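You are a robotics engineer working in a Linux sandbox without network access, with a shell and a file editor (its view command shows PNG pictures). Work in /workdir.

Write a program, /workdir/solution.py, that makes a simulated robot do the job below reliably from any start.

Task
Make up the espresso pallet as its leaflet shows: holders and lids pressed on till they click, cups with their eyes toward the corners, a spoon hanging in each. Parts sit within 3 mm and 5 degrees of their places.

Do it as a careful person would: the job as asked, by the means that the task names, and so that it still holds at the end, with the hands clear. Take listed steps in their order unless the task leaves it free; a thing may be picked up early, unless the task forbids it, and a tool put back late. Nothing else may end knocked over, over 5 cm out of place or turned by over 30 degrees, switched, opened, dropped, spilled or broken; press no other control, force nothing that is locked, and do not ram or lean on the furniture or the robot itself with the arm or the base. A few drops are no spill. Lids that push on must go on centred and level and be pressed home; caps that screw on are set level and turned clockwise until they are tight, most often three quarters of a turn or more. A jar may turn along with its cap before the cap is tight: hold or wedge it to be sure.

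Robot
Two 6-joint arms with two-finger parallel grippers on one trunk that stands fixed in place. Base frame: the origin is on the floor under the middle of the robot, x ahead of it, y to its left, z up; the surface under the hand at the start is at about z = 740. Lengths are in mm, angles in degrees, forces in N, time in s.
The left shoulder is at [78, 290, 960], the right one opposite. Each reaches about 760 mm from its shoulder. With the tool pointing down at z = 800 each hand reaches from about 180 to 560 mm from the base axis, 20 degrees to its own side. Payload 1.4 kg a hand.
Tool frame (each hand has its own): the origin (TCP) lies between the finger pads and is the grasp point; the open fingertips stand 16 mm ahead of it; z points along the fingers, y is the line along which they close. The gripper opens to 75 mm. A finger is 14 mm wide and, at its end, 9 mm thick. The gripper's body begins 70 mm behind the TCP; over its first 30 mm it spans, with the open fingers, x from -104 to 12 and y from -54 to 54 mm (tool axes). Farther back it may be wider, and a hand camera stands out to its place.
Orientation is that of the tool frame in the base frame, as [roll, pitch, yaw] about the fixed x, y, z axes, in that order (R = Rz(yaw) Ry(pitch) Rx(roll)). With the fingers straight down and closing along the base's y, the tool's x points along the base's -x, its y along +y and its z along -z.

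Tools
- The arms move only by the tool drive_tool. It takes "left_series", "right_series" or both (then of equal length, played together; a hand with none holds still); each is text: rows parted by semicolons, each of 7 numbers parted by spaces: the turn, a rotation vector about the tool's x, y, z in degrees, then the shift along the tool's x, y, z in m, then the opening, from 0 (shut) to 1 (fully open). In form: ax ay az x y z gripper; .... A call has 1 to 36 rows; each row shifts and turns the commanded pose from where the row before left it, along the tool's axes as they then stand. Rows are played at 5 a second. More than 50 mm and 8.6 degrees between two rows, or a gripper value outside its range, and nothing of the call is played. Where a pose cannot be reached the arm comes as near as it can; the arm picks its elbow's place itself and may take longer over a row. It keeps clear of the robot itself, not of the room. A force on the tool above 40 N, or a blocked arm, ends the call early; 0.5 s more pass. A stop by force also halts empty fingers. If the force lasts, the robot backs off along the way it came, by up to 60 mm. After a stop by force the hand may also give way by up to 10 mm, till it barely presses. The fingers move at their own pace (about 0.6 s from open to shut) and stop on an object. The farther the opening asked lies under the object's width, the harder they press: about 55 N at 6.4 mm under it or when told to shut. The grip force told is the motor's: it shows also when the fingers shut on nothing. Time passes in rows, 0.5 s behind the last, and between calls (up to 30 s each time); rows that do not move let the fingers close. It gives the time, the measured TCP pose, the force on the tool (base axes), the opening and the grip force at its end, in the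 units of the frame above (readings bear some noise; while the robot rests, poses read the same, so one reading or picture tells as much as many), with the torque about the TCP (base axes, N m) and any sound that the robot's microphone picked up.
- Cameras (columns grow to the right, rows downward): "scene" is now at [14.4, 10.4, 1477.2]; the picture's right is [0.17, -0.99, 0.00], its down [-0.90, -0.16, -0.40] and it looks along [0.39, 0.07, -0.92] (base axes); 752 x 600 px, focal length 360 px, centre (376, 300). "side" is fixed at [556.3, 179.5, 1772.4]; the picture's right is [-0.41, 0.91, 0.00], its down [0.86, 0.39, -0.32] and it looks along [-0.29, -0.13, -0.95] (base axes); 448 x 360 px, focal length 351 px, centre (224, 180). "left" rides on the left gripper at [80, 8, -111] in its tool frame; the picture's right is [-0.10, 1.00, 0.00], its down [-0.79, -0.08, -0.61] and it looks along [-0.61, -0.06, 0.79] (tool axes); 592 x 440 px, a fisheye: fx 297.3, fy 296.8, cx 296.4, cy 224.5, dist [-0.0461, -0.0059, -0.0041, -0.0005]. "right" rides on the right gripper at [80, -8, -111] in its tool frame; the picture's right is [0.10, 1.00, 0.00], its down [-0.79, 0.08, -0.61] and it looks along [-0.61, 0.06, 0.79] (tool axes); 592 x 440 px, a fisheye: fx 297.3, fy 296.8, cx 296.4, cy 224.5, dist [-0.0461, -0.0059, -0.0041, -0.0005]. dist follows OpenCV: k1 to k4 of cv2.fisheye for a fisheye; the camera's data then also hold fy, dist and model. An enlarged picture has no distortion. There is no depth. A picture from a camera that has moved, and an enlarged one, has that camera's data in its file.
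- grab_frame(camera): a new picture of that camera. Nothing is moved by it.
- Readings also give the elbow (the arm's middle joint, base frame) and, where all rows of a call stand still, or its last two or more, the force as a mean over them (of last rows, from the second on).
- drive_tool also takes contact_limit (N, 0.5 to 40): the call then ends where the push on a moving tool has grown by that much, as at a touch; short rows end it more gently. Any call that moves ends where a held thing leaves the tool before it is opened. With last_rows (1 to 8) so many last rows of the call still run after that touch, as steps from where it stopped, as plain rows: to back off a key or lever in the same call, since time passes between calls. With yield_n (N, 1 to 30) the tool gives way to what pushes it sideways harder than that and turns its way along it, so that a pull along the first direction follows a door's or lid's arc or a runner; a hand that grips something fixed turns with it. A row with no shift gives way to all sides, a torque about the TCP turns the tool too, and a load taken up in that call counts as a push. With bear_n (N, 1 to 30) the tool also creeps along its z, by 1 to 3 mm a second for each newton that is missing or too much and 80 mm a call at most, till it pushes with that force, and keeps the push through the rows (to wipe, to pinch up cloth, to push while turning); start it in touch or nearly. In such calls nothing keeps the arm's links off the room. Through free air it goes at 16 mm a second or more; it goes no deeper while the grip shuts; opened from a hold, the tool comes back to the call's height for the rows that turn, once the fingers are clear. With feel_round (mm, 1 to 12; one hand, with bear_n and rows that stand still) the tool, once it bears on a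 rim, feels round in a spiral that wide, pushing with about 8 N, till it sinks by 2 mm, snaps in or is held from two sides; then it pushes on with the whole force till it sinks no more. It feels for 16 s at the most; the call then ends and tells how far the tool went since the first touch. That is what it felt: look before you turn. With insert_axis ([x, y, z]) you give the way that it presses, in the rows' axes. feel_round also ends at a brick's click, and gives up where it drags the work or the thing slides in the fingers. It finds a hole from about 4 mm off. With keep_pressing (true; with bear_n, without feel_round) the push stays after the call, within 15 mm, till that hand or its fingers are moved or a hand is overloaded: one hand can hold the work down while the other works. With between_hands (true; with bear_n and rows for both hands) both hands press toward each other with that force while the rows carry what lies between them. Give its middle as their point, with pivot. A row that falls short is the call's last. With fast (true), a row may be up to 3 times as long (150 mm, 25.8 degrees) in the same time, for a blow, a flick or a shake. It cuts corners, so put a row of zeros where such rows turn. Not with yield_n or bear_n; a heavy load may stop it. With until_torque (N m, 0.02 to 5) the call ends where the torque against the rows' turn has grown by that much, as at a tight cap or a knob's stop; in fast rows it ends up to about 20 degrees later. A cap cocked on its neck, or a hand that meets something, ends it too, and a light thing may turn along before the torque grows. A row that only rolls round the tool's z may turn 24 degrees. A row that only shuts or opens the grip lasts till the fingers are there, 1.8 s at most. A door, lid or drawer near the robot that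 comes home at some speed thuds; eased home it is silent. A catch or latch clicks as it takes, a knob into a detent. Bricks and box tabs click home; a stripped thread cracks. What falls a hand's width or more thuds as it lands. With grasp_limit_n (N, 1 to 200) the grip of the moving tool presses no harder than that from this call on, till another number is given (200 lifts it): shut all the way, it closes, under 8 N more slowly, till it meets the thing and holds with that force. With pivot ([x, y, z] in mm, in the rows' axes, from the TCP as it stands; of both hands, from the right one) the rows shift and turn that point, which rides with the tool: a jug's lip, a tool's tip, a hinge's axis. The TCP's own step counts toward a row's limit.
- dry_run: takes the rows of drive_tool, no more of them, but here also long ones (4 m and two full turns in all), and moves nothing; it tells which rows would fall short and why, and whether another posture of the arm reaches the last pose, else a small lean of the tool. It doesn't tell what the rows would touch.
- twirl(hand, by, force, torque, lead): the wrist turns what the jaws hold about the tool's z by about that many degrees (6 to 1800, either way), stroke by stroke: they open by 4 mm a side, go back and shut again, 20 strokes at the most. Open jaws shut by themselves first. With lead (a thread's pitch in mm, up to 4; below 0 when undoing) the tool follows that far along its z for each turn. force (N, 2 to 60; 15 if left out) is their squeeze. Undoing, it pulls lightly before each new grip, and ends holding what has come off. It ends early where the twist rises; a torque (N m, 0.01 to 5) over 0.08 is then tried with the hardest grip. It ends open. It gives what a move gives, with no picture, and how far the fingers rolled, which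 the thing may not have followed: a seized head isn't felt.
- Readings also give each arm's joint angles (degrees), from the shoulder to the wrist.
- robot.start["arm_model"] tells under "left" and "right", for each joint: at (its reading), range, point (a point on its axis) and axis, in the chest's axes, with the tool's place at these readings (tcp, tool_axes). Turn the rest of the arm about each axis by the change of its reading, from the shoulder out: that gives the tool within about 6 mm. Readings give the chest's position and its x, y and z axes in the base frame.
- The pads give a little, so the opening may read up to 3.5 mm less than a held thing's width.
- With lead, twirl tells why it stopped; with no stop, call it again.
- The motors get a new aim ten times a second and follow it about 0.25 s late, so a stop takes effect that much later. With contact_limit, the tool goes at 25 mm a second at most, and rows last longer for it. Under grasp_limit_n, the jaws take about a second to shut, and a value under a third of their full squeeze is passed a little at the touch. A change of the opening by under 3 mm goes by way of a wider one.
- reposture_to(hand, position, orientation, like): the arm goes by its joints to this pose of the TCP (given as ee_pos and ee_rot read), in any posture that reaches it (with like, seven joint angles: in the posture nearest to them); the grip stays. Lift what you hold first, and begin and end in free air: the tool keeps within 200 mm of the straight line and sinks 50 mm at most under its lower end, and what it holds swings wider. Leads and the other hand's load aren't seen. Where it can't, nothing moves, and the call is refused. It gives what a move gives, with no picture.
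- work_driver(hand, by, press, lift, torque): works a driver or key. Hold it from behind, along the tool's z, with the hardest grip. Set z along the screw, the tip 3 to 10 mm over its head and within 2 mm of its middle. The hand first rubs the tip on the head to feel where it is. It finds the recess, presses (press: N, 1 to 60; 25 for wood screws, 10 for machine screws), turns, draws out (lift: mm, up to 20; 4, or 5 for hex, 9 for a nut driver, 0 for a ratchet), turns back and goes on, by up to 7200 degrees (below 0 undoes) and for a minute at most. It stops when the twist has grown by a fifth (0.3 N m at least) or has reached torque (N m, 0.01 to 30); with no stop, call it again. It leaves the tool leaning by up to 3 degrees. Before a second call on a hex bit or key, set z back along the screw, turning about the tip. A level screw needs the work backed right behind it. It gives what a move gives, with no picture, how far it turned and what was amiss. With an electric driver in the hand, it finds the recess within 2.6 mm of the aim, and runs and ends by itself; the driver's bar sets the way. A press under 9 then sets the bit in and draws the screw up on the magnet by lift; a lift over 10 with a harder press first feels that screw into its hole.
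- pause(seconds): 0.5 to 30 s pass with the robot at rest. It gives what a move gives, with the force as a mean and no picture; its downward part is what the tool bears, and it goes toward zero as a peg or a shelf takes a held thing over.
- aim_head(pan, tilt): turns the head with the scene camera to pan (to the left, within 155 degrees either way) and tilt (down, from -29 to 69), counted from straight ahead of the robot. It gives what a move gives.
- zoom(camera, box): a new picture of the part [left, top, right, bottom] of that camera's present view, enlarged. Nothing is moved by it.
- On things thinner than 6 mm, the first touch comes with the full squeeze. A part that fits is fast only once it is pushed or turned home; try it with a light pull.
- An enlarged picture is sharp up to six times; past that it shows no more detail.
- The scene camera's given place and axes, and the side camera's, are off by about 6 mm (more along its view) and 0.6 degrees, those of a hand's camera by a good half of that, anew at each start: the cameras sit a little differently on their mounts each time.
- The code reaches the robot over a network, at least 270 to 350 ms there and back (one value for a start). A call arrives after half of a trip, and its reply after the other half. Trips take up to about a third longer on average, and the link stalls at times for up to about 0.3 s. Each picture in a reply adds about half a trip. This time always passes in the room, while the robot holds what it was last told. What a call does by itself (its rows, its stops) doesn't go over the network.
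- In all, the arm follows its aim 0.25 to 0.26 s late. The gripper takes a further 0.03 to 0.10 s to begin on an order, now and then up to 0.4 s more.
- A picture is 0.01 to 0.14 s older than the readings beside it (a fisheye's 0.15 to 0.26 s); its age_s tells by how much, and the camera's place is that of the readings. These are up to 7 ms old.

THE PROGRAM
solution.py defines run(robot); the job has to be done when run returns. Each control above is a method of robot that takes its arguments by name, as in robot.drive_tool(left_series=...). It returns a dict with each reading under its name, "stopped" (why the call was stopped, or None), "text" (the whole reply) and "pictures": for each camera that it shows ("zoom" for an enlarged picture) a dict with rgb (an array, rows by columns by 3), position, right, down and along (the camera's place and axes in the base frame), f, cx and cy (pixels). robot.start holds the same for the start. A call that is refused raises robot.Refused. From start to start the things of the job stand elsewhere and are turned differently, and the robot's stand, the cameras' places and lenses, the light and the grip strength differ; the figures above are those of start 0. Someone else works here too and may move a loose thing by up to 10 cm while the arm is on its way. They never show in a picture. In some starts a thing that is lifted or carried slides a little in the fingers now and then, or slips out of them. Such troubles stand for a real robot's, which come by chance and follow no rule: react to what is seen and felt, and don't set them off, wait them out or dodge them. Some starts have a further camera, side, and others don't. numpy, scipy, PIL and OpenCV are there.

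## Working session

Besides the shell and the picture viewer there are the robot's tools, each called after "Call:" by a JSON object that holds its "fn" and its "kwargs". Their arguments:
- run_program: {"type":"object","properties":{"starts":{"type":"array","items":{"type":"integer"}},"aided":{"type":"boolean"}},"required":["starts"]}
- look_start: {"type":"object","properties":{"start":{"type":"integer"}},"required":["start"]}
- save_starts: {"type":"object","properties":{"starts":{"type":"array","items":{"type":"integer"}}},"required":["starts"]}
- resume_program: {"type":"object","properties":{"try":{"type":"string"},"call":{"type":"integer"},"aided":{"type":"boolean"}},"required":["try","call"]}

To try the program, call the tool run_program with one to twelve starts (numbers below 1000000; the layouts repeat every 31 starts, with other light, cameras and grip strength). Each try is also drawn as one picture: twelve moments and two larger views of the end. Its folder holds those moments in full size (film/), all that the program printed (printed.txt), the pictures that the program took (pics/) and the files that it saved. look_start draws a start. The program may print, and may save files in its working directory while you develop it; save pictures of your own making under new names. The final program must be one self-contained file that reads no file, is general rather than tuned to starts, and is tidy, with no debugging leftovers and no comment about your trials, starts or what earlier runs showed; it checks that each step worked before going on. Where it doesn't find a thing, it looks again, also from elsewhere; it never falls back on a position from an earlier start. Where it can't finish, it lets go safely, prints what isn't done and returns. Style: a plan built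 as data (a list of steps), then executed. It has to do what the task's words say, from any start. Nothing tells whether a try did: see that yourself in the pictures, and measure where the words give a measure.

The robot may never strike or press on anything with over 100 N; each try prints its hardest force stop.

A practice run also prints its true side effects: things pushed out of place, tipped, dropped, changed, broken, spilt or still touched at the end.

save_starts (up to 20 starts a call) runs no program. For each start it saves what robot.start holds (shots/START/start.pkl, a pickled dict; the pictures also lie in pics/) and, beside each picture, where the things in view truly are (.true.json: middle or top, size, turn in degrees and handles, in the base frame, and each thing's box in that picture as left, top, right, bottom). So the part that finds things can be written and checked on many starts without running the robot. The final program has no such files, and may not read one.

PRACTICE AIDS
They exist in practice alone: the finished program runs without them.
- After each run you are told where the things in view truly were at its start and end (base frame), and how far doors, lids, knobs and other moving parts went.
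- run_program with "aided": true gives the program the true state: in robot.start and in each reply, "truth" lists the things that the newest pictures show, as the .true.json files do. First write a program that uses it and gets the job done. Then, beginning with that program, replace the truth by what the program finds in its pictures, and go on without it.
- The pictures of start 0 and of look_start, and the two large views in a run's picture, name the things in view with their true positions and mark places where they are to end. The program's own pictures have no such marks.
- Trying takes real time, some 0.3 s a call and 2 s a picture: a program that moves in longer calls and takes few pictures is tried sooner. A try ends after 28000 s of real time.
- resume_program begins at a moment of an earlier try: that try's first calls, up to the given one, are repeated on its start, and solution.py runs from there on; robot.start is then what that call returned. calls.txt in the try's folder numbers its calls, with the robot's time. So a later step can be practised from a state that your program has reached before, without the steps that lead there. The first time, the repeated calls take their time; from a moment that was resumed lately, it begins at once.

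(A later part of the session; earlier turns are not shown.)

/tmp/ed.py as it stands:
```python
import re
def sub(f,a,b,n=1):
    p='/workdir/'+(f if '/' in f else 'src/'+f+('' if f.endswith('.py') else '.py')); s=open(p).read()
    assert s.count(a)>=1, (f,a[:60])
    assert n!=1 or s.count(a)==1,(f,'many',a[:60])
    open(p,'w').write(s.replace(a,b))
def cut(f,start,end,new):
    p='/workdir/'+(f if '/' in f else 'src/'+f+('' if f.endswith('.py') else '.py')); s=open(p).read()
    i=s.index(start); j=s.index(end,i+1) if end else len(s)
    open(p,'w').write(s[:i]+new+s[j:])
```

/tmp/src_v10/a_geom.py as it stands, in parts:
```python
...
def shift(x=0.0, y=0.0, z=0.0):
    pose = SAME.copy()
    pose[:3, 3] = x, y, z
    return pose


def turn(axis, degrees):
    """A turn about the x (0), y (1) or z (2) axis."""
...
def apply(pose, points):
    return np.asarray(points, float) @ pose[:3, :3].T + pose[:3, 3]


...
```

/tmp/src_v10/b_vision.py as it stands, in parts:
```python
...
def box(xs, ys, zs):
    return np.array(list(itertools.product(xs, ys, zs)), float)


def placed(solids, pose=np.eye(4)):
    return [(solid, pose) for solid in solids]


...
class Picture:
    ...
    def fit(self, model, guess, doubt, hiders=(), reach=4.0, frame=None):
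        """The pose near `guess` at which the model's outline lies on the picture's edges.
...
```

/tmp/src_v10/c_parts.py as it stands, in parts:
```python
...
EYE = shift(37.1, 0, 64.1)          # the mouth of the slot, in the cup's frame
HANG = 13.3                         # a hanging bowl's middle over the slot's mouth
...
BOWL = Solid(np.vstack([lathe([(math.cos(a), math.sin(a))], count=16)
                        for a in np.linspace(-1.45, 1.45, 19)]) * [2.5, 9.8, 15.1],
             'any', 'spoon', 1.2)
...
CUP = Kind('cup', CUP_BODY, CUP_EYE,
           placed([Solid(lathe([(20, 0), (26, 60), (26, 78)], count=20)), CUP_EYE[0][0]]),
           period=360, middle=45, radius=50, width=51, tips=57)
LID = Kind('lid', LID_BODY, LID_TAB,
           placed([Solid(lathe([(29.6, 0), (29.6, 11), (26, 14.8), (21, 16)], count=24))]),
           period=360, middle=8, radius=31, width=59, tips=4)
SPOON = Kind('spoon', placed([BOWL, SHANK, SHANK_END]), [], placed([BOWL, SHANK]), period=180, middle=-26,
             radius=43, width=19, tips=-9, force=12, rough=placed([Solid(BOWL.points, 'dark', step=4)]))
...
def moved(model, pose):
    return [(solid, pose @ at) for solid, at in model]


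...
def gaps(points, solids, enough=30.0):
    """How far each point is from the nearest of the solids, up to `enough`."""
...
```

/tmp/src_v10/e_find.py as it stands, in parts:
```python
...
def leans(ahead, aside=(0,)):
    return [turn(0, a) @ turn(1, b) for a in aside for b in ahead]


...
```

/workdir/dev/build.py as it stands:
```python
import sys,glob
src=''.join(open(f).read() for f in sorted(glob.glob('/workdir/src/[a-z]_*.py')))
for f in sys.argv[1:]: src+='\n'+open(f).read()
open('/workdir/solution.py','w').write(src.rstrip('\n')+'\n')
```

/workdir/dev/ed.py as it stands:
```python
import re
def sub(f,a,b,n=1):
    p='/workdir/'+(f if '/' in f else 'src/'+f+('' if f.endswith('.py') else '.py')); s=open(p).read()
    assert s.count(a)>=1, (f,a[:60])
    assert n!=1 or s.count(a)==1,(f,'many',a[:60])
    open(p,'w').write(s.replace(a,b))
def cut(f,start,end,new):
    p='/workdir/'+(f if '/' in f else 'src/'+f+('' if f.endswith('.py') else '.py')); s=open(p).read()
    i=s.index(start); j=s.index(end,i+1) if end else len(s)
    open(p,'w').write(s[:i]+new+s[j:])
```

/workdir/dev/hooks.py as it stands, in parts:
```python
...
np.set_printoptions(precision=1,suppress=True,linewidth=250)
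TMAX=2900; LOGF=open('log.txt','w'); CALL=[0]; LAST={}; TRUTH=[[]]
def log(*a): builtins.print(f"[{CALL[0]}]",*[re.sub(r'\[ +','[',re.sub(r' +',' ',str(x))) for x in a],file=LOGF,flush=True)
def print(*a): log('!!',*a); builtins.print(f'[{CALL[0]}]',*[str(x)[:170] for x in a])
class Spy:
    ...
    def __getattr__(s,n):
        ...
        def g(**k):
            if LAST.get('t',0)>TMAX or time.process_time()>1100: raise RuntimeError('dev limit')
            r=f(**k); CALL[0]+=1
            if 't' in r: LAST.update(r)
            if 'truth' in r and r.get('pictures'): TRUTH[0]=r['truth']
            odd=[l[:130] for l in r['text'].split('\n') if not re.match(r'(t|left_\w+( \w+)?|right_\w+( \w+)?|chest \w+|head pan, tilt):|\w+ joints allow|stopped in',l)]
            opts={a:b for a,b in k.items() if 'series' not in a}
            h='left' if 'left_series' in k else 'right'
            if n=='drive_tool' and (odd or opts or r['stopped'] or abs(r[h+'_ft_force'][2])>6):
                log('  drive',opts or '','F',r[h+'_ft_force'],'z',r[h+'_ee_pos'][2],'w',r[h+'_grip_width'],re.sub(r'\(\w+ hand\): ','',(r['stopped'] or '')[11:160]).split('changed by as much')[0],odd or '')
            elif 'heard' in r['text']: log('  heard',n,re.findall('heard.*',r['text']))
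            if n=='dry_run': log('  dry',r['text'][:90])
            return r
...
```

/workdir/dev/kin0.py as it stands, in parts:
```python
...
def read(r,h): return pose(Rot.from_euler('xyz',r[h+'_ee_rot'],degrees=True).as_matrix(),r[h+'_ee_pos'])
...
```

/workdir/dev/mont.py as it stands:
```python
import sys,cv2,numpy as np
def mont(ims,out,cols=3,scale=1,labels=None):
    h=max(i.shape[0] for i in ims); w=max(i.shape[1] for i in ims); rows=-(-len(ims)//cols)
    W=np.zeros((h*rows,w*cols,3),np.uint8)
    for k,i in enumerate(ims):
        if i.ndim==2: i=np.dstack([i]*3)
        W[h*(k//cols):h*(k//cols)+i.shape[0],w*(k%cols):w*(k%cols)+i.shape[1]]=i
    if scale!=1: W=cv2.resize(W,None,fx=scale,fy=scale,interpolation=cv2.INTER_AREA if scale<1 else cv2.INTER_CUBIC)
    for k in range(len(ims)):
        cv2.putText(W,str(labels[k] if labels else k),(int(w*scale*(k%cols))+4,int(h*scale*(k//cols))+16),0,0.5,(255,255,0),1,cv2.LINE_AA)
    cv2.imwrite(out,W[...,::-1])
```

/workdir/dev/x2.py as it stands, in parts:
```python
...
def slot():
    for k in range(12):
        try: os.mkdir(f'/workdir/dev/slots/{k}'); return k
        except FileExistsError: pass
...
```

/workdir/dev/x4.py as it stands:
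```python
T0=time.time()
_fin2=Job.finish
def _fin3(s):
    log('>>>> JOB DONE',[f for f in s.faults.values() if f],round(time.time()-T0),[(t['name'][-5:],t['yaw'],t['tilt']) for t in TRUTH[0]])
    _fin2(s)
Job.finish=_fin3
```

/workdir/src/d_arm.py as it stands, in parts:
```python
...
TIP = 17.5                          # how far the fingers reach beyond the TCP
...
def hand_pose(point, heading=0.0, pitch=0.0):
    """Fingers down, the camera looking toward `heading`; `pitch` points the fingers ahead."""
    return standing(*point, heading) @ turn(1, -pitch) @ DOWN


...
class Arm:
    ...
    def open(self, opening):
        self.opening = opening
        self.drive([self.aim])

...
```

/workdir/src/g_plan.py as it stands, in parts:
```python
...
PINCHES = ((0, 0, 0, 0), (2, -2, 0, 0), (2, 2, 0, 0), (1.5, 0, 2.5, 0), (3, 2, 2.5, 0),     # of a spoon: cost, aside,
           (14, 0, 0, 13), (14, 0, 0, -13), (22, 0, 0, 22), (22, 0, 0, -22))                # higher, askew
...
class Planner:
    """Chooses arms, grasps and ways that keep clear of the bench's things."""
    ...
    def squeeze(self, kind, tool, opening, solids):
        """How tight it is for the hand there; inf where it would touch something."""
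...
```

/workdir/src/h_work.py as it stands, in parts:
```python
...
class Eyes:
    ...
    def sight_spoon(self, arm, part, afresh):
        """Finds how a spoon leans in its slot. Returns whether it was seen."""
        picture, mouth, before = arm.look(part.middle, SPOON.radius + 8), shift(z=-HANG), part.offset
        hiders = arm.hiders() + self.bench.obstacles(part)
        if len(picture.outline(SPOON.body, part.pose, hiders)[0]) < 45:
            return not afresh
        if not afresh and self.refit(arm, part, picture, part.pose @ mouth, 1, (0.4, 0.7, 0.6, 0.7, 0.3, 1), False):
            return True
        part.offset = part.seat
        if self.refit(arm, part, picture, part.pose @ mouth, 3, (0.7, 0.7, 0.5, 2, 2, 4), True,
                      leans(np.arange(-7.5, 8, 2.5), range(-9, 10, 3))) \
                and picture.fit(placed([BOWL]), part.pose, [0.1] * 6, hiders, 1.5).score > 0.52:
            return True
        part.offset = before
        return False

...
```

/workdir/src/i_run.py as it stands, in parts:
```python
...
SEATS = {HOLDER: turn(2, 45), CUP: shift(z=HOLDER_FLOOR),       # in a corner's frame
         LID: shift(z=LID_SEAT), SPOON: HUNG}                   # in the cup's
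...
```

```bash
cd /workdir; export OMP_NUM_THREADS=1 OPENBLAS_NUM_THREADS=1; cat > /tmp/e2.py <<'E'
exec(open('/workdir/dev/ed.py').read())
sub('h_work',"""                      leans(np.arange(-7.5, 8, 2.5), range(-9, 10, 3))) \\
                and picture.fit(placed([BOWL]), part.pose, [0.1] * 6, hiders, 1.5).score > 0.52:
            return True
        part.offset = before
        return False
""","""                      leans(np.arange(-7.5, 8, 2.5), range(-9, 10, 3))):
            twists = {angle: picture.fit(SPOON.body, part.pose @ turn(2, angle), (0.7, 0.7, 0.5, 1, 1, 1), hiders,
                                         1.5, part.pose @ mouth) for angle in range(-12, 13, 3)}
            part.pose = twists[max(twists, key=lambda angle: twists[angle].score - abs(angle) / 250)].pose
            if picture.fit(placed([BOWL]), part.pose, [0.1] * 6, hiders, 1.5).score > 0.52:
                return True
        part.offset = before
        return False
""")
sub('h_work','''"""Finds how a spoon leans in its slot.''','''"""Finds how a spoon leans and is twisted in its slot.''')
E
python3 /tmp/e2.py; cat /tmp/plan_a.txt
```

```text
0 6s
  holder: r75/-0(3); SLIDE [40.  0.] ('left', '-45/8', 2);; r-45/-0(3); r0/-16(6); r-15/-16(7); 10s
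  cup: l150/8(2); l135/-0(3); l-165/-0(3); l-15/-0(6); 6s
  lid: l-105/-0(3); l120/8(3); l-165/8(3); l45/8(3); 8s
  spoon: r0/-0/8H180c(7); l0/31/15H-180c(9); r0/8/15H-180c(6); r0/8/15H180c(7); 10s
  check: [tw 2 re l-180/8/15(8) Sr-90/16(3) Sl-180/16(2) az l-45/25,l-0/25] [tw 2 re l-180/-0/8(9) Sl-90/8(3) Sl-180/8(2) az l45/25,l0/12] [tw 2 re r-180/8/15(8) Sl90/8(3) Sr-180/16(2) az r45/25,r-0/25] [tw 2 re r-180/-0/8(9) Sr90/8(3) Sr-180/8(2) az r-45/25,r0/12] 7s
5 5s
  holder: r45/16(4);;; r-90/-0(3); l-75/-0(3); r90/-8(4); 9s
  cup: l-165/8(3); l-165/16(3); l30/31(7); l150/38(6) r150/-8(5); 18s
  lid: r-45/8(4); r-60/31(5); r30/45(7) r45/8(4); l-135/49(10) l-60/24(4); 23s
  spoon: r0/31/8H0c(26); r0/8/15H-180c(6) l0/16/8H180c(9); r0/8/15H180c(6); r0/8/15H-180c(6); 17s
  check: [tw 3 re r0/38/8(85) Sl-90/45(5) SNONE az l60/21,r-60/21] [tw 3 re l-180/16/8(9) Sl-90/16(3) Sl-180/16(2) az l45/25,l0/25] [tw 3 re r-180/16/8(9) Sr90/16(3) Sr-180/16(2) az r-45/25,r-0/25] [tw 3 re r-180/16/8(9) Sr-90/8(3) Sr-180/16(2) az r45/25,r0/25] 8s
```

```bash
cd /workdir; export OMP_NUM_THREADS=1 OPENBLAS_NUM_THREADS=1; cat dev/t_mock.py | head -70; timeout 400 python3 dev/t_mock.py 1 3 0.02 2>&1 | tail -12; cat /tmp/plan_a.txt | tail -n +13
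```

```text
# control-flow test: an ideal robot, no pictures
exec(open('/workdir/dev/lib.py').read())
import os,random
from scipy.spatial.transform import Rotation as Ro
os.makedirs('/tmp/mock',exist_ok=True); os.chdir('/tmp/mock')
n=int(sys.argv[1]); rnd=random.Random(int(sys.argv[2])); PT=float(sys.argv[3])
class Mock(Mosaic):
    class Refused(Exception): pass
    def __init__(s,n):
        super().__init__(n); s.T={};s.w={};s.t=0
        for h in SIDES:
            r,p,y=s.start[h+'_ee_rot']; s.T[h]=standing(*s.start[h+'_ee_pos'],y)@turn(1,p)@turn(0,r); s.w[h]=75
    def reply(s,text=''):
        d={'stopped':None,'text':text,'t':s.t}
        for h,T in s.T.items():
            d.update({h+'_ee_pos':T[:3,3].tolist(),h+'_ee_rot':Ro.from_matrix(T[:3,:3]).as_euler('xyz',True).tolist(),h+'_grip_width':s.w[h],h+'_ft_force':[0,0,0],h+'_elbow':[100,300*SIDES[h],1200]})
        return d
    def pause(s,seconds): return s.reply()
    def dry_run(s,**k): return {'text':'ok'}
    def drive_tool(s,**k):
        h='left' if 'left_series' in k else 'right'; J=JOB[0]; arm=[a for a in J.arms if a.name==h][0]; text=''
        for row in k[h+'_series'].split(';'):
            v=np.array(row.split(),float); assert norm(v[3:6])<=.05 and norm(v[:3])<=8.6; s.T[h]=s.T[h]@from_twist(np.r_[v[3:6]*1000,v[:3]]); s.t+=.2
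        if v[6]>0: s.w[h]=v[6]*75
        elif arm.load is None: s.w[h]=min(J.bench.parts,key=lambda p:norm(apply(p.pose,[0,0,p.kind.tips+14])-s.T[h][:3,3])).kind.width-1
        if arm.load and arm.load.kind in(HOLDER,LID) and 'contact_limit' in k: text='heard: snap'
        return s.reply(text)
def prepare(J):
    B=J.bench; L=pickle.load(open(f'/workdir/mosaic/{n}.pkl','rb'))
    t=[t for t in truth(n) if 'plate' in t['name']][0]['centre']; d=shift(*(np.array(t[:2])-L[0][1][:2,3]))
    for nm,p in L:
        if nm!='spoon': next(q for q in B.things if q.lost and q.kind.name==nm).rest(d@p,None)
    B.learn_table(); B.plate.seat=B.plate.pose
    for a in J.arms: J.hands.park(a)
Job.prepare=prepare
def refit(s,arm,part,picture,frame,reach,doubt,afresh,variants=None):
    part.marks_seen=True
    if afresh and part.kind is SPOON: part.offset=part.seat@shift(z=-HANG)@turn(rnd.randrange(2),rnd.gauss(0,2.5))@shift(z=HANG)
    if afresh and part.kind is CUP and part.base: part.offset=part.offset@turn(2,rnd.gauss(0,1.6))
    return True
def sight_load(s,arm,give=0,lifted=True):
    if rnd.random()<PT: raise Trouble('mock trouble %d'%rnd.randrange(99))
    return True
def sight_spoon(s,arm,part,afresh): return refit(s,arm,part,None,None,0,0,afresh)
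Eyes.sight_spoon=sight_spoon
Eyes.refit=refit; Eyes.sight_load=sight_load; Eyes.stays=lambda *a:True; Eyes.strays=lambda *a:0; Arm.look=lambda *a:None; Bench.call_roll=lambda *a:True
def search(s,*a):
    for p in s.things: p.lost=False
Bench.search=search; Head.look=lambda *a:None
exec(open('/workdir/dev/hooks.py').read()); save=lambda J:None
run(Mock(n))
[38] Trouble with the holder at corner 3: mock trouble 60.
[437] The pallet is made up.
1 4s
  holder: l75/-0(3);;; l-135/8(4); r45/16(4); r45/38(9); 9s
  cup: l-165/8(3); l150/8(2); l135/-0(6); l-165/8(3); 9s
  lid: l120/-0(4); l-135/16(4); l-30/24(5); l105/38(6) l30/8(4); 14s
  spoon: r0/16/15H180c(6) l0/8/8H-0c(13); l0/53/8H-180c(9); r0/16/15H180c(6) l0/16/8H0c(16); r0/16/15H180c(6); 19s
  check: [tw 3 re l0/8/8(16) Sl-90/16(4) Sl-180/-24(6) az l60/25,l15/-10] [tw 2 re l-180/8/15(8) Sl-90/8(3) Sl-180/16(2) az l45/25,l-0/25] [tw 3 re l0/16/8(30) Sr90/24(4) SNONE az r-45/25,r0/23] [tw 2 re r-180/16/8(9) Sl90/8(3) Sr-180/16(2) az r45/25,r0/25] 9s
```

```bash
cd /workdir; export OMP_NUM_THREADS=1 OPENBLAS_NUM_THREADS=1; cat > /tmp/t2.py <<'E'
exec(open('/workdir/dev/lib.py').read())
cup=shift(z=772); solids=moved(CUP.bulk,cup)+moved(LID.bulk,cup@SEATS[LID])
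Pn=Planner(None,[])
def dense(op):
    pts=[]
    for z in np.arange(17.5,-20,-1.):
        x0=np.interp(-z,[-16,-2,15,40],[-4.5,-16.2,-27.2,-44]); x1=np.interp(-z,[-16,-2,15],[6.5,7.3,8.7]); t=np.interp(-z,[-16,-2,15],[2.6,4.4,6.8])
        pts.append(box(np.linspace(x0,x1,12),(op/2,op/2+t),(z,)))
    return np.vstack(pts)
for lean in (0,6.6):
  sp=cup@EYE@turn(1,lean)@shift(z=HANG)
  print('lean',lean)
  for pitch in (0,8,16,24):
    row=[]
    for extra,aside,higher,askew in PINCHES[:5]:
        tool=sp@hand_pose((0,0,0),180,pitch)@shift(aside,0,-TIP+9-higher)
        row.append(f'a{aside} h{higher}: c{abs(pitch-4)/14+extra+Pn.squeeze(SPOON,tool,28,solids):.1f} g{gaps(apply(tool,dense(28)),solids).min():.1f}/{gaps(apply(tool,dense(19)),solids).min():.1f} |')
    print(pitch,*row)
E
python3 /tmp/t2.py
```

```text
lean 0
0 a0 h0: cinf g-0.4/-1.6 | a-2 h0: cinf g-1.7/-3.1 | a2 h0: cinf g1.1/-0.3 | a0 h2.5: cinf g1.1/-0.2 | a2 h2.5: c6.0 g2.6/1.2 |
8 a0 h0: cinf g0.6/-0.7 | a-2 h0: cinf g-0.8/-2.1 | a2 h0: cinf g2.0/0.5 | a0 h2.5: c4.9 g2.0/0.7 | a2 h2.5: c5.3 g3.4/2.1 |
16 a0 h0: cinf g1.3/-0.0 | a-2 h0: cinf g-0.0/-1.3 | a2 h0: c5.4 g2.7/1.3 | a0 h2.5: cinf g2.8/1.3 | a2 h2.5: c5.8 g4.1/2.7 |
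24 a0 h0: cinf g1.9/0.5 | a-2 h0: cinf g0.6/-0.9 | a2 h0: c6.4 g3.2/1.6 | a0 h2.5: cinf g3.5/1.7 | a2 h2.5: c6.6 g4.8/3.1 |
lean 6.6
0 a0 h0: cinf g1.6/0.1 | a-2 h0: cinf g0.2/-1.1 | a2 h0: c4.5 g3.0/1.5 | a0 h2.5: c4.0 g3.0/1.7 | a2 h2.5: c4.9 g4.4/2.9 |
8 a0 h0: c3.0 g2.6/0.9 | a-2 h0: cinf g1.2/-0.4 | a2 h0: c4.3 g3.9/2.3 | a0 h2.5: c3.8 g3.8/2.5 | a2 h2.5: c4.7 g5.2/3.7 |
16 a0 h0: c4.0 g3.2/1.5 | a-2 h0: cinf g1.9/0.2 | a2 h0: c4.8 g4.6/2.0 | a0 h2.5: c4.7 g4.5/3.1 | a2 h2.5: c5.4 g5.8/3.9 |
24 a0 h0: cinf g3.7/2.0 | a-2 h0: cinf g2.3/0.6 | a2 h0: c5.9 g4.9/1.6 | a0 h2.5: c5.5 g5.1/3.3 | a2 h2.5: c6.2 g6.1/3.3 |
```

```bash
cd /workdir; export OMP_NUM_THREADS=1 OPENBLAS_NUM_THREADS=1; sleep 100; cat /tmp/plan_a.txt | tail -n +19 | grep -v "holder\|  cup\|lid:"; ls dev/CK 2>/dev/null; sed -i 's/TMAX=2900/TMAX=3300/; s/process_time()>1100/process_time()>1400/' dev/hooks.py; python3 dev/build.py dev/hooks.py dev/x4.py; python3 -c "import ast;ast.parse(open('solution.py').read())"
```

```text
4 3s
  spoon: r0/38/15H180c(7) l0/8/8H-0c(11); r0/45/8H180c(8) l0/16/8H0c(15); l0/49/15H-180c(9); r0/45/8H180c(8); 16s
  check: [tw 2 re l0/8/8(14) Sl-90/16(3) Sl-180/-24(7) az l60/25,l15/-0] [tw 3 re l0/16/8(23) Sl90/16(4) SNONE az r-45/40,r-90/40] [tw 2 re l-180/8/15(8) Sl-90/8(3) Sl-180/16(2) az l45/25,l0/25] [tw 2 re l-180/0/8(9) Sl90/8(3) Sl-180/16(2) az r45/25,r-0/25] 7s
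3 4s
  spoon: r0/16/15H180c(6) l0/-0/8H180c(10); r0/16/15H180c(6) l0/8/8H0c(11); l0/31/15H-180c(11); r0/24/15H180c(7); 17s
  check: [tw 2 re l-180/0/8(10) Sl-90/8(3) Sl-180/-0(4) az l45/25,l-0/-10] [tw 2 re l0/8/8(13) Sr90/16(4) Sr-180/8(3) az r-45/25,r0/24] [tw 2 re l-180/8/15(8) Sl-90/8(3) Sl-180/16(2) az l45/25,l-45/25] [tw 2 re r-180/8/15(9) Sl90/8(3) Sr-180/16(2) az r45/25,r0/25] 8s
```

Call:
{"fn": "run_program", "kwargs": {"starts": [44,16,17,18]}}

```text
start 44: the program ran to its end; ended at 2010 s after 1021 calls; force stops 0; side effects: none; picture: runs/025_start44/film.png
truly, at the start (base frame, mm): pallet plate middle [386.0, 91.0, 756.0], turned -93.0 degrees; espresso cup middle [348.0, 243.0, 779.0], turned 94.0 degrees; mocha spoon middle [593.0, -4.0, 789.0], turned 178.0 degrees; espresso cup middle [358.0, 335.0, 779.0], turned 145.0 degrees; mocha spoon middle [592.0, -42.0, 789.0], turned 178.0 degrees; espresso cup middle [458.0, 254.0, 779.0], turned -74.0 degrees; mocha spoon middle [590.0, -80.0, 789.0], turned 178.0 degrees; espresso cup middle [487.0, 354.0, 779.0], turned 171.0 degrees; mocha spoon middle [589.0, -118.0, 789.0], turned 178.0 degrees; cup holder middle [332.0, -240.0, 752.0], turned 99.0 degrees; espresso lid middle [616.0, 354.0, 748.0], turned 100.0 degrees; cup holder middle [336.0, -71.0, 752.0], turned 155.0 degrees; espresso lid middle [585.0, 261.0, 748.0], turned 50.0 degrees; cup holder middle [461.0, -102.0, 752.0], turned -85.0 degrees; espresso lid middle [556.0, 169.0, 748.0], turned 109.0 degrees; cup holder middle [516.0, -211.0, 752.0], turned 179.0 degrees
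truly, at the end (base frame, mm): pallet plate middle [386.0, 91.0, 756.0], turned -93.0 degrees; espresso cup middle [433.0, 40.0, 811.0], turned -48.0 degrees; mocha spoon middle [470.0, -67.0, 743.0], turned -7.0 degrees; espresso cup middle [341.0, 142.0, 811.0], turned 132.0 degrees; mocha spoon middle [320.0, 165.0, 823.0], turned 132.0 degrees; espresso cup middle [333.0, 45.0, 811.0], turned -137.0 degrees; mocha spoon middle [452.0, 20.0, 823.0], turned 131.0 degrees; espresso cup middle [437.0, 135.0, 811.0], turned 42.0 degrees; mocha spoon middle [459.0, 157.0, 823.0], turned 42.0 degrees; cup holder middle [340.0, 50.0, 780.0], turned 87.0 degrees; espresso lid middle [428.0, 46.0, 847.0], turned -49.0 degrees; cup holder middle [431.0, 131.0, 780.0], turned 87.0 degrees; espresso lid middle [346.0, 136.0, 847.0], turned 131.0 degrees; cup holder middle [345.0, 136.0, 780.0], turned -3.0 degrees; espresso lid middle [340.0, 50.0, 847.0], turned -137.0 degrees; cup holder middle [426.0, 45.0, 780.0], turned 177.0 degrees
truly, parts that move: blue mailer left inner wall turns from 90 (shut) to 0 (open) degrees: 0 at the start, 0 to 0 on the way, 0 at the end
[819] Trouble with the spoon at corner 4: the right arm was stopped: stopped in row 8 (right hand): the held thing left the tool; the commanded pose is now the measured one.
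[846] Trouble with the spoon at corner 4: the left arm was stopped: stopped in row 1 (left hand): the held thing left the tool; the commanded pose is now the measured one.
[967] Trouble with the spoon at corner 4: the spoon is not in its place.
[971] Trouble with the spoon at corner 4: no spoon can be brought there.
[974] Trouble with the spoon at corner 4: no spoon can be brought there.
[977] Trouble with the spoon at corner 4: no spoon can be brought there.
[999] Trouble with the spoon at corner 4: no spoon can be brought there.
[1003] Trouble with the spoon at corner 4: no spoon can be brought there.
[1006] Trouble with the spoon at corner 4: no spoon can be brought there.
[1009] Trouble with the spoon at corner 4: no spoon can be brought there.
[1012] Trouble with the spoon at corner 4: no spoon can be brought there.
[1015] Trouble with the spoon at corner 4: no spoon can be brought there.
[1020] Not done: the spoon at corner 4 is not in place.

start 16: the program ran to its end; ended at 2277 s after 1152 calls; force stops 0; side effects: none; picture: runs/025_start16/film.png
truly, at the start (base frame, mm): pallet plate middle [403.0, 48.0, 756.0], turned -90.0 degrees; espresso cup middle [368.0, 209.0, 779.0], turned 34.0 degrees; mocha spoon middle [565.0, -76.0, 789.0], turned -175.0 degrees; espresso cup middle [345.0, 317.0, 779.0], turned 155.0 degrees; mocha spoon middle [568.0, -114.0, 789.0], turned -175.0 degrees; espresso cup middle [473.0, 217.0, 779.0], turned -178.0 degrees; mocha spoon middle [572.0, -152.0, 789.0], turned -175.0 degrees; espresso cup middle [441.0, 310.0, 779.0], turned 7.0 degrees; mocha spoon middle [575.0, -190.0, 789.0], turned -175.0 degrees; cup holder middle [520.0, -308.0, 752.0], turned 153.0 degrees; espresso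 lid middle [591.0, 305.0, 748.0], turned -167.0 degrees; cup holder middle [459.0, -139.0, 752.0], turned -87.0 degrees; espresso lid middle [586.0, 210.0, 748.0], turned 50.0 degrees; cup holder middle [687.0, -197.0, 752.0], turned -75.0 degrees; espresso lid middle [564.0, 107.0, 748.0], turned -31.0 degrees; cup holder middle [414.0, -263.0, 752.0], turned 56.0 degrees
truly, at the end (base frame, mm): pallet plate middle [402.0, 48.0, 756.0], turned -90.0 degrees; espresso cup middle [355.0, 97.0, 811.0], turned 135.0 degrees; mocha spoon middle [333.0, 118.0, 823.0], turned 137.0 degrees; espresso cup middle [452.0, 95.0, 811.0], turned 44.0 degrees; mocha spoon middle [333.0, -23.0, 823.0], turned -133.0 degrees; espresso cup middle [354.0, -1.0, 811.0], turned -133.0 degrees; mocha spoon middle [472.0, 114.0, 823.0], turned -136.0 degrees; espresso cup middle [452.0, 1.0, 811.0], turned -45.0 degrees; mocha spoon middle [471.0, -19.0, 823.0], turned 135.0 degrees; cup holder middle [446.0, 91.0, 780.0], turned -180.0 degrees; espresso lid middle [359.0, 5.0, 847.0], turned -134.0 degrees; cup holder middle [360.0, 91.0, 780.0], turned -90.0 degrees; espresso lid middle [360.0, 91.0, 847.0], turned 135.0 degrees; cup holder middle [359.0, 5.0, 780.0], turned -90.0 degrees; espresso lid middle [446.0, 6.0, 847.0], turned -46.0 degrees; cup holder middle [445.0, 5.0, 780.0], turned -1.0 degrees
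[842] Trouble with the cup at corner 2: the lid is not to be seen.
[1055] Trouble with the cup at corner 2: the lid is not to be seen.
[1151] The pallet is made up.

start 17: the program ran to its end; ended at 2849 s after 1808 calls; force stops 0; side effects: none; picture: runs/025_start17/film.png
truly, at the start (base frame, mm): pallet plate middle [365.0, 60.0, 756.0], turned -90.0 degrees; espresso cup middle [313.0, 240.0, 779.0], turned 92.0 degrees; mocha spoon middle [527.0, -116.0, 789.0], turned -179.0 degrees; espresso cup middle [254.0, 337.0, 779.0], turned -100.0 degrees; mocha spoon middle [527.0, -154.0, 789.0], turned -179.0 degrees; espresso cup middle [409.0, 225.0, 779.0], turned 60.0 degrees; mocha spoon middle [528.0, -192.0, 789.0], turned -179.0 degrees; espresso cup middle [440.0, 330.0, 779.0], turned 162.0 degrees; mocha spoon middle [529.0, -230.0, 789.0], turned -179.0 degrees; cup holder middle [445.0, -290.0, 752.0], turned -107.0 degrees; espresso lid middle [677.0, 327.0, 748.0], turned 102.0 degrees; cup holder middle [287.0, -250.0, 752.0], turned 139.0 degrees; espresso lid middle [539.0, 243.0, 748.0], turned 34.0 degrees; cup holder middle [420.0, -89.0, 752.0], turned -46.0 degrees; espresso lid middle [528.0, 115.0, 748.0], turned 125.0 degrees; cup holder middle [441.0, -196.0, 752.0], turned 4.0 degrees
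truly, at the end (base frame, mm): pallet plate middle [364.0, 62.0, 756.0], turned -91.0 degrees; espresso cup middle [313.0, 13.0, 811.0], turned -135.0 degrees; mocha spoon middle [295.0, 134.0, 823.0], turned 133.0 degrees; espresso cup middle [316.0, 111.0, 811.0], turned 134.0 degrees; mocha spoon middle [292.0, -8.0, 823.0], turned -135.0 degrees; espresso cup middle [412.0, 11.0, 811.0], turned -46.0 degrees; mocha spoon middle [433.0, -10.0, 823.0], turned -47.0 degrees; espresso cup middle [510.0, 164.0, 761.0], turned 106.0 degrees; mocha spoon middle [454.0, 215.0, 743.0], turned -18.0 degrees; cup holder middle [406.0, 18.0, 780.0], turned -91.0 degrees; espresso lid middle [546.0, 169.0, 770.0], turned 106.0 degrees; cup holder middle [322.0, 105.0, 780.0], turned -91.0 degrees; espresso lid middle [322.0, 105.0, 847.0], turned 134.0 degrees; cup holder middle [320.0, 19.0, 780.0], turned 89.0 degrees; espresso lid middle [319.0, 19.0, 847.0], turned -135.0 degrees; cup holder middle [408.0, 104.0, 780.0], turned 89.0 degrees
[666] Trouble with the spoon at corner 1: the left arm was stopped: stopped in row 2 (left hand): the held thing left the tool; the commanded pose is now the measured one.
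[933] Trouble with the cup at corner 1: the cup is not in its place.
[1154] Trouble with the cup at corner 1: no cup can be brought there.
[1374] Trouble with the cup at corner 1: no cup can be brought there.
[1591] Trouble with the cup at corner 1: no cup can be brought there.
[1804] Stopped: the cup at corner 1 could not be placed.
[1807] Not done: the cup at corner 1 is not in place.

start 18: the program ran to its end; ended at 1939 s after 1030 calls; force stops 0; side effects: none; picture: runs/025_start18/film.png
truly, at the start (base frame, mm): pallet plate middle [366.0, 91.0, 756.0], turned -92.0 degrees; espresso cup middle [305.0, 248.0, 779.0], turned 177.0 degrees; mocha spoon middle [581.0, -45.0, 789.0], turned 170.0 degrees; espresso cup middle [317.0, 359.0, 779.0], turned 166.0 degrees; mocha spoon middle [575.0, -83.0, 789.0], turned 170.0 degrees; espresso cup middle [437.0, 241.0, 779.0], turned 91.0 degrees; mocha spoon middle [569.0, -120.0, 789.0], turned 170.0 degrees; espresso cup middle [447.0, 331.0, 779.0], turned -78.0 degrees; mocha spoon middle [563.0, -158.0, 789.0], turned 170.0 degrees; cup holder middle [289.0, -121.0, 752.0], turned -128.0 degrees; espresso lid middle [633.0, 365.0, 748.0], turned -34.0 degrees; cup holder middle [417.0, -209.0, 752.0], turned 90.0 degrees; espresso lid middle [537.0, 274.0, 748.0], turned -75.0 degrees; cup holder middle [439.0, -49.0, 752.0], turned 171.0 degrees; espresso lid middle [593.0, 171.0, 748.0], turned -90.0 degrees; cup holder middle [442.0, -128.0, 752.0], turned 0.0 degrees
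truly, at the end (base frame, mm): pallet plate middle [365.0, 91.0, 756.0], turned -92.0 degrees; espresso cup middle [319.0, 140.0, 811.0], turned 133.0 degrees; mocha spoon middle [291.0, 23.0, 823.0], turned -139.0 degrees; espresso cup middle [416.0, 139.0, 811.0], turned 44.0 degrees; mocha spoon middle [298.0, 162.0, 823.0], turned 136.0 degrees; espresso cup middle [314.0, 43.0, 811.0], turned -138.0 degrees; mocha spoon middle [435.0, 157.0, 823.0], turned -135.0 degrees; espresso cup middle [412.0, 42.0, 811.0], turned -46.0 degrees; mocha spoon middle [432.0, 19.0, 823.0], turned -47.0 degrees; cup holder middle [410.0, 132.0, 780.0], turned 178.0 degrees; espresso lid middle [406.0, 47.0, 847.0], turned -45.0 degrees; cup holder middle [406.0, 46.0, 780.0], turned 88.0 degrees; espresso lid middle [320.0, 49.0, 847.0], turned -137.0 degrees; cup holder middle [321.0, 49.0, 780.0], turned 87.0 degrees; espresso lid middle [325.0, 134.0, 847.0], turned 132.0 degrees; cup holder middle [324.0, 135.0, 780.0], turned -91.0 degrees
[1029] The pallet is made up.
```

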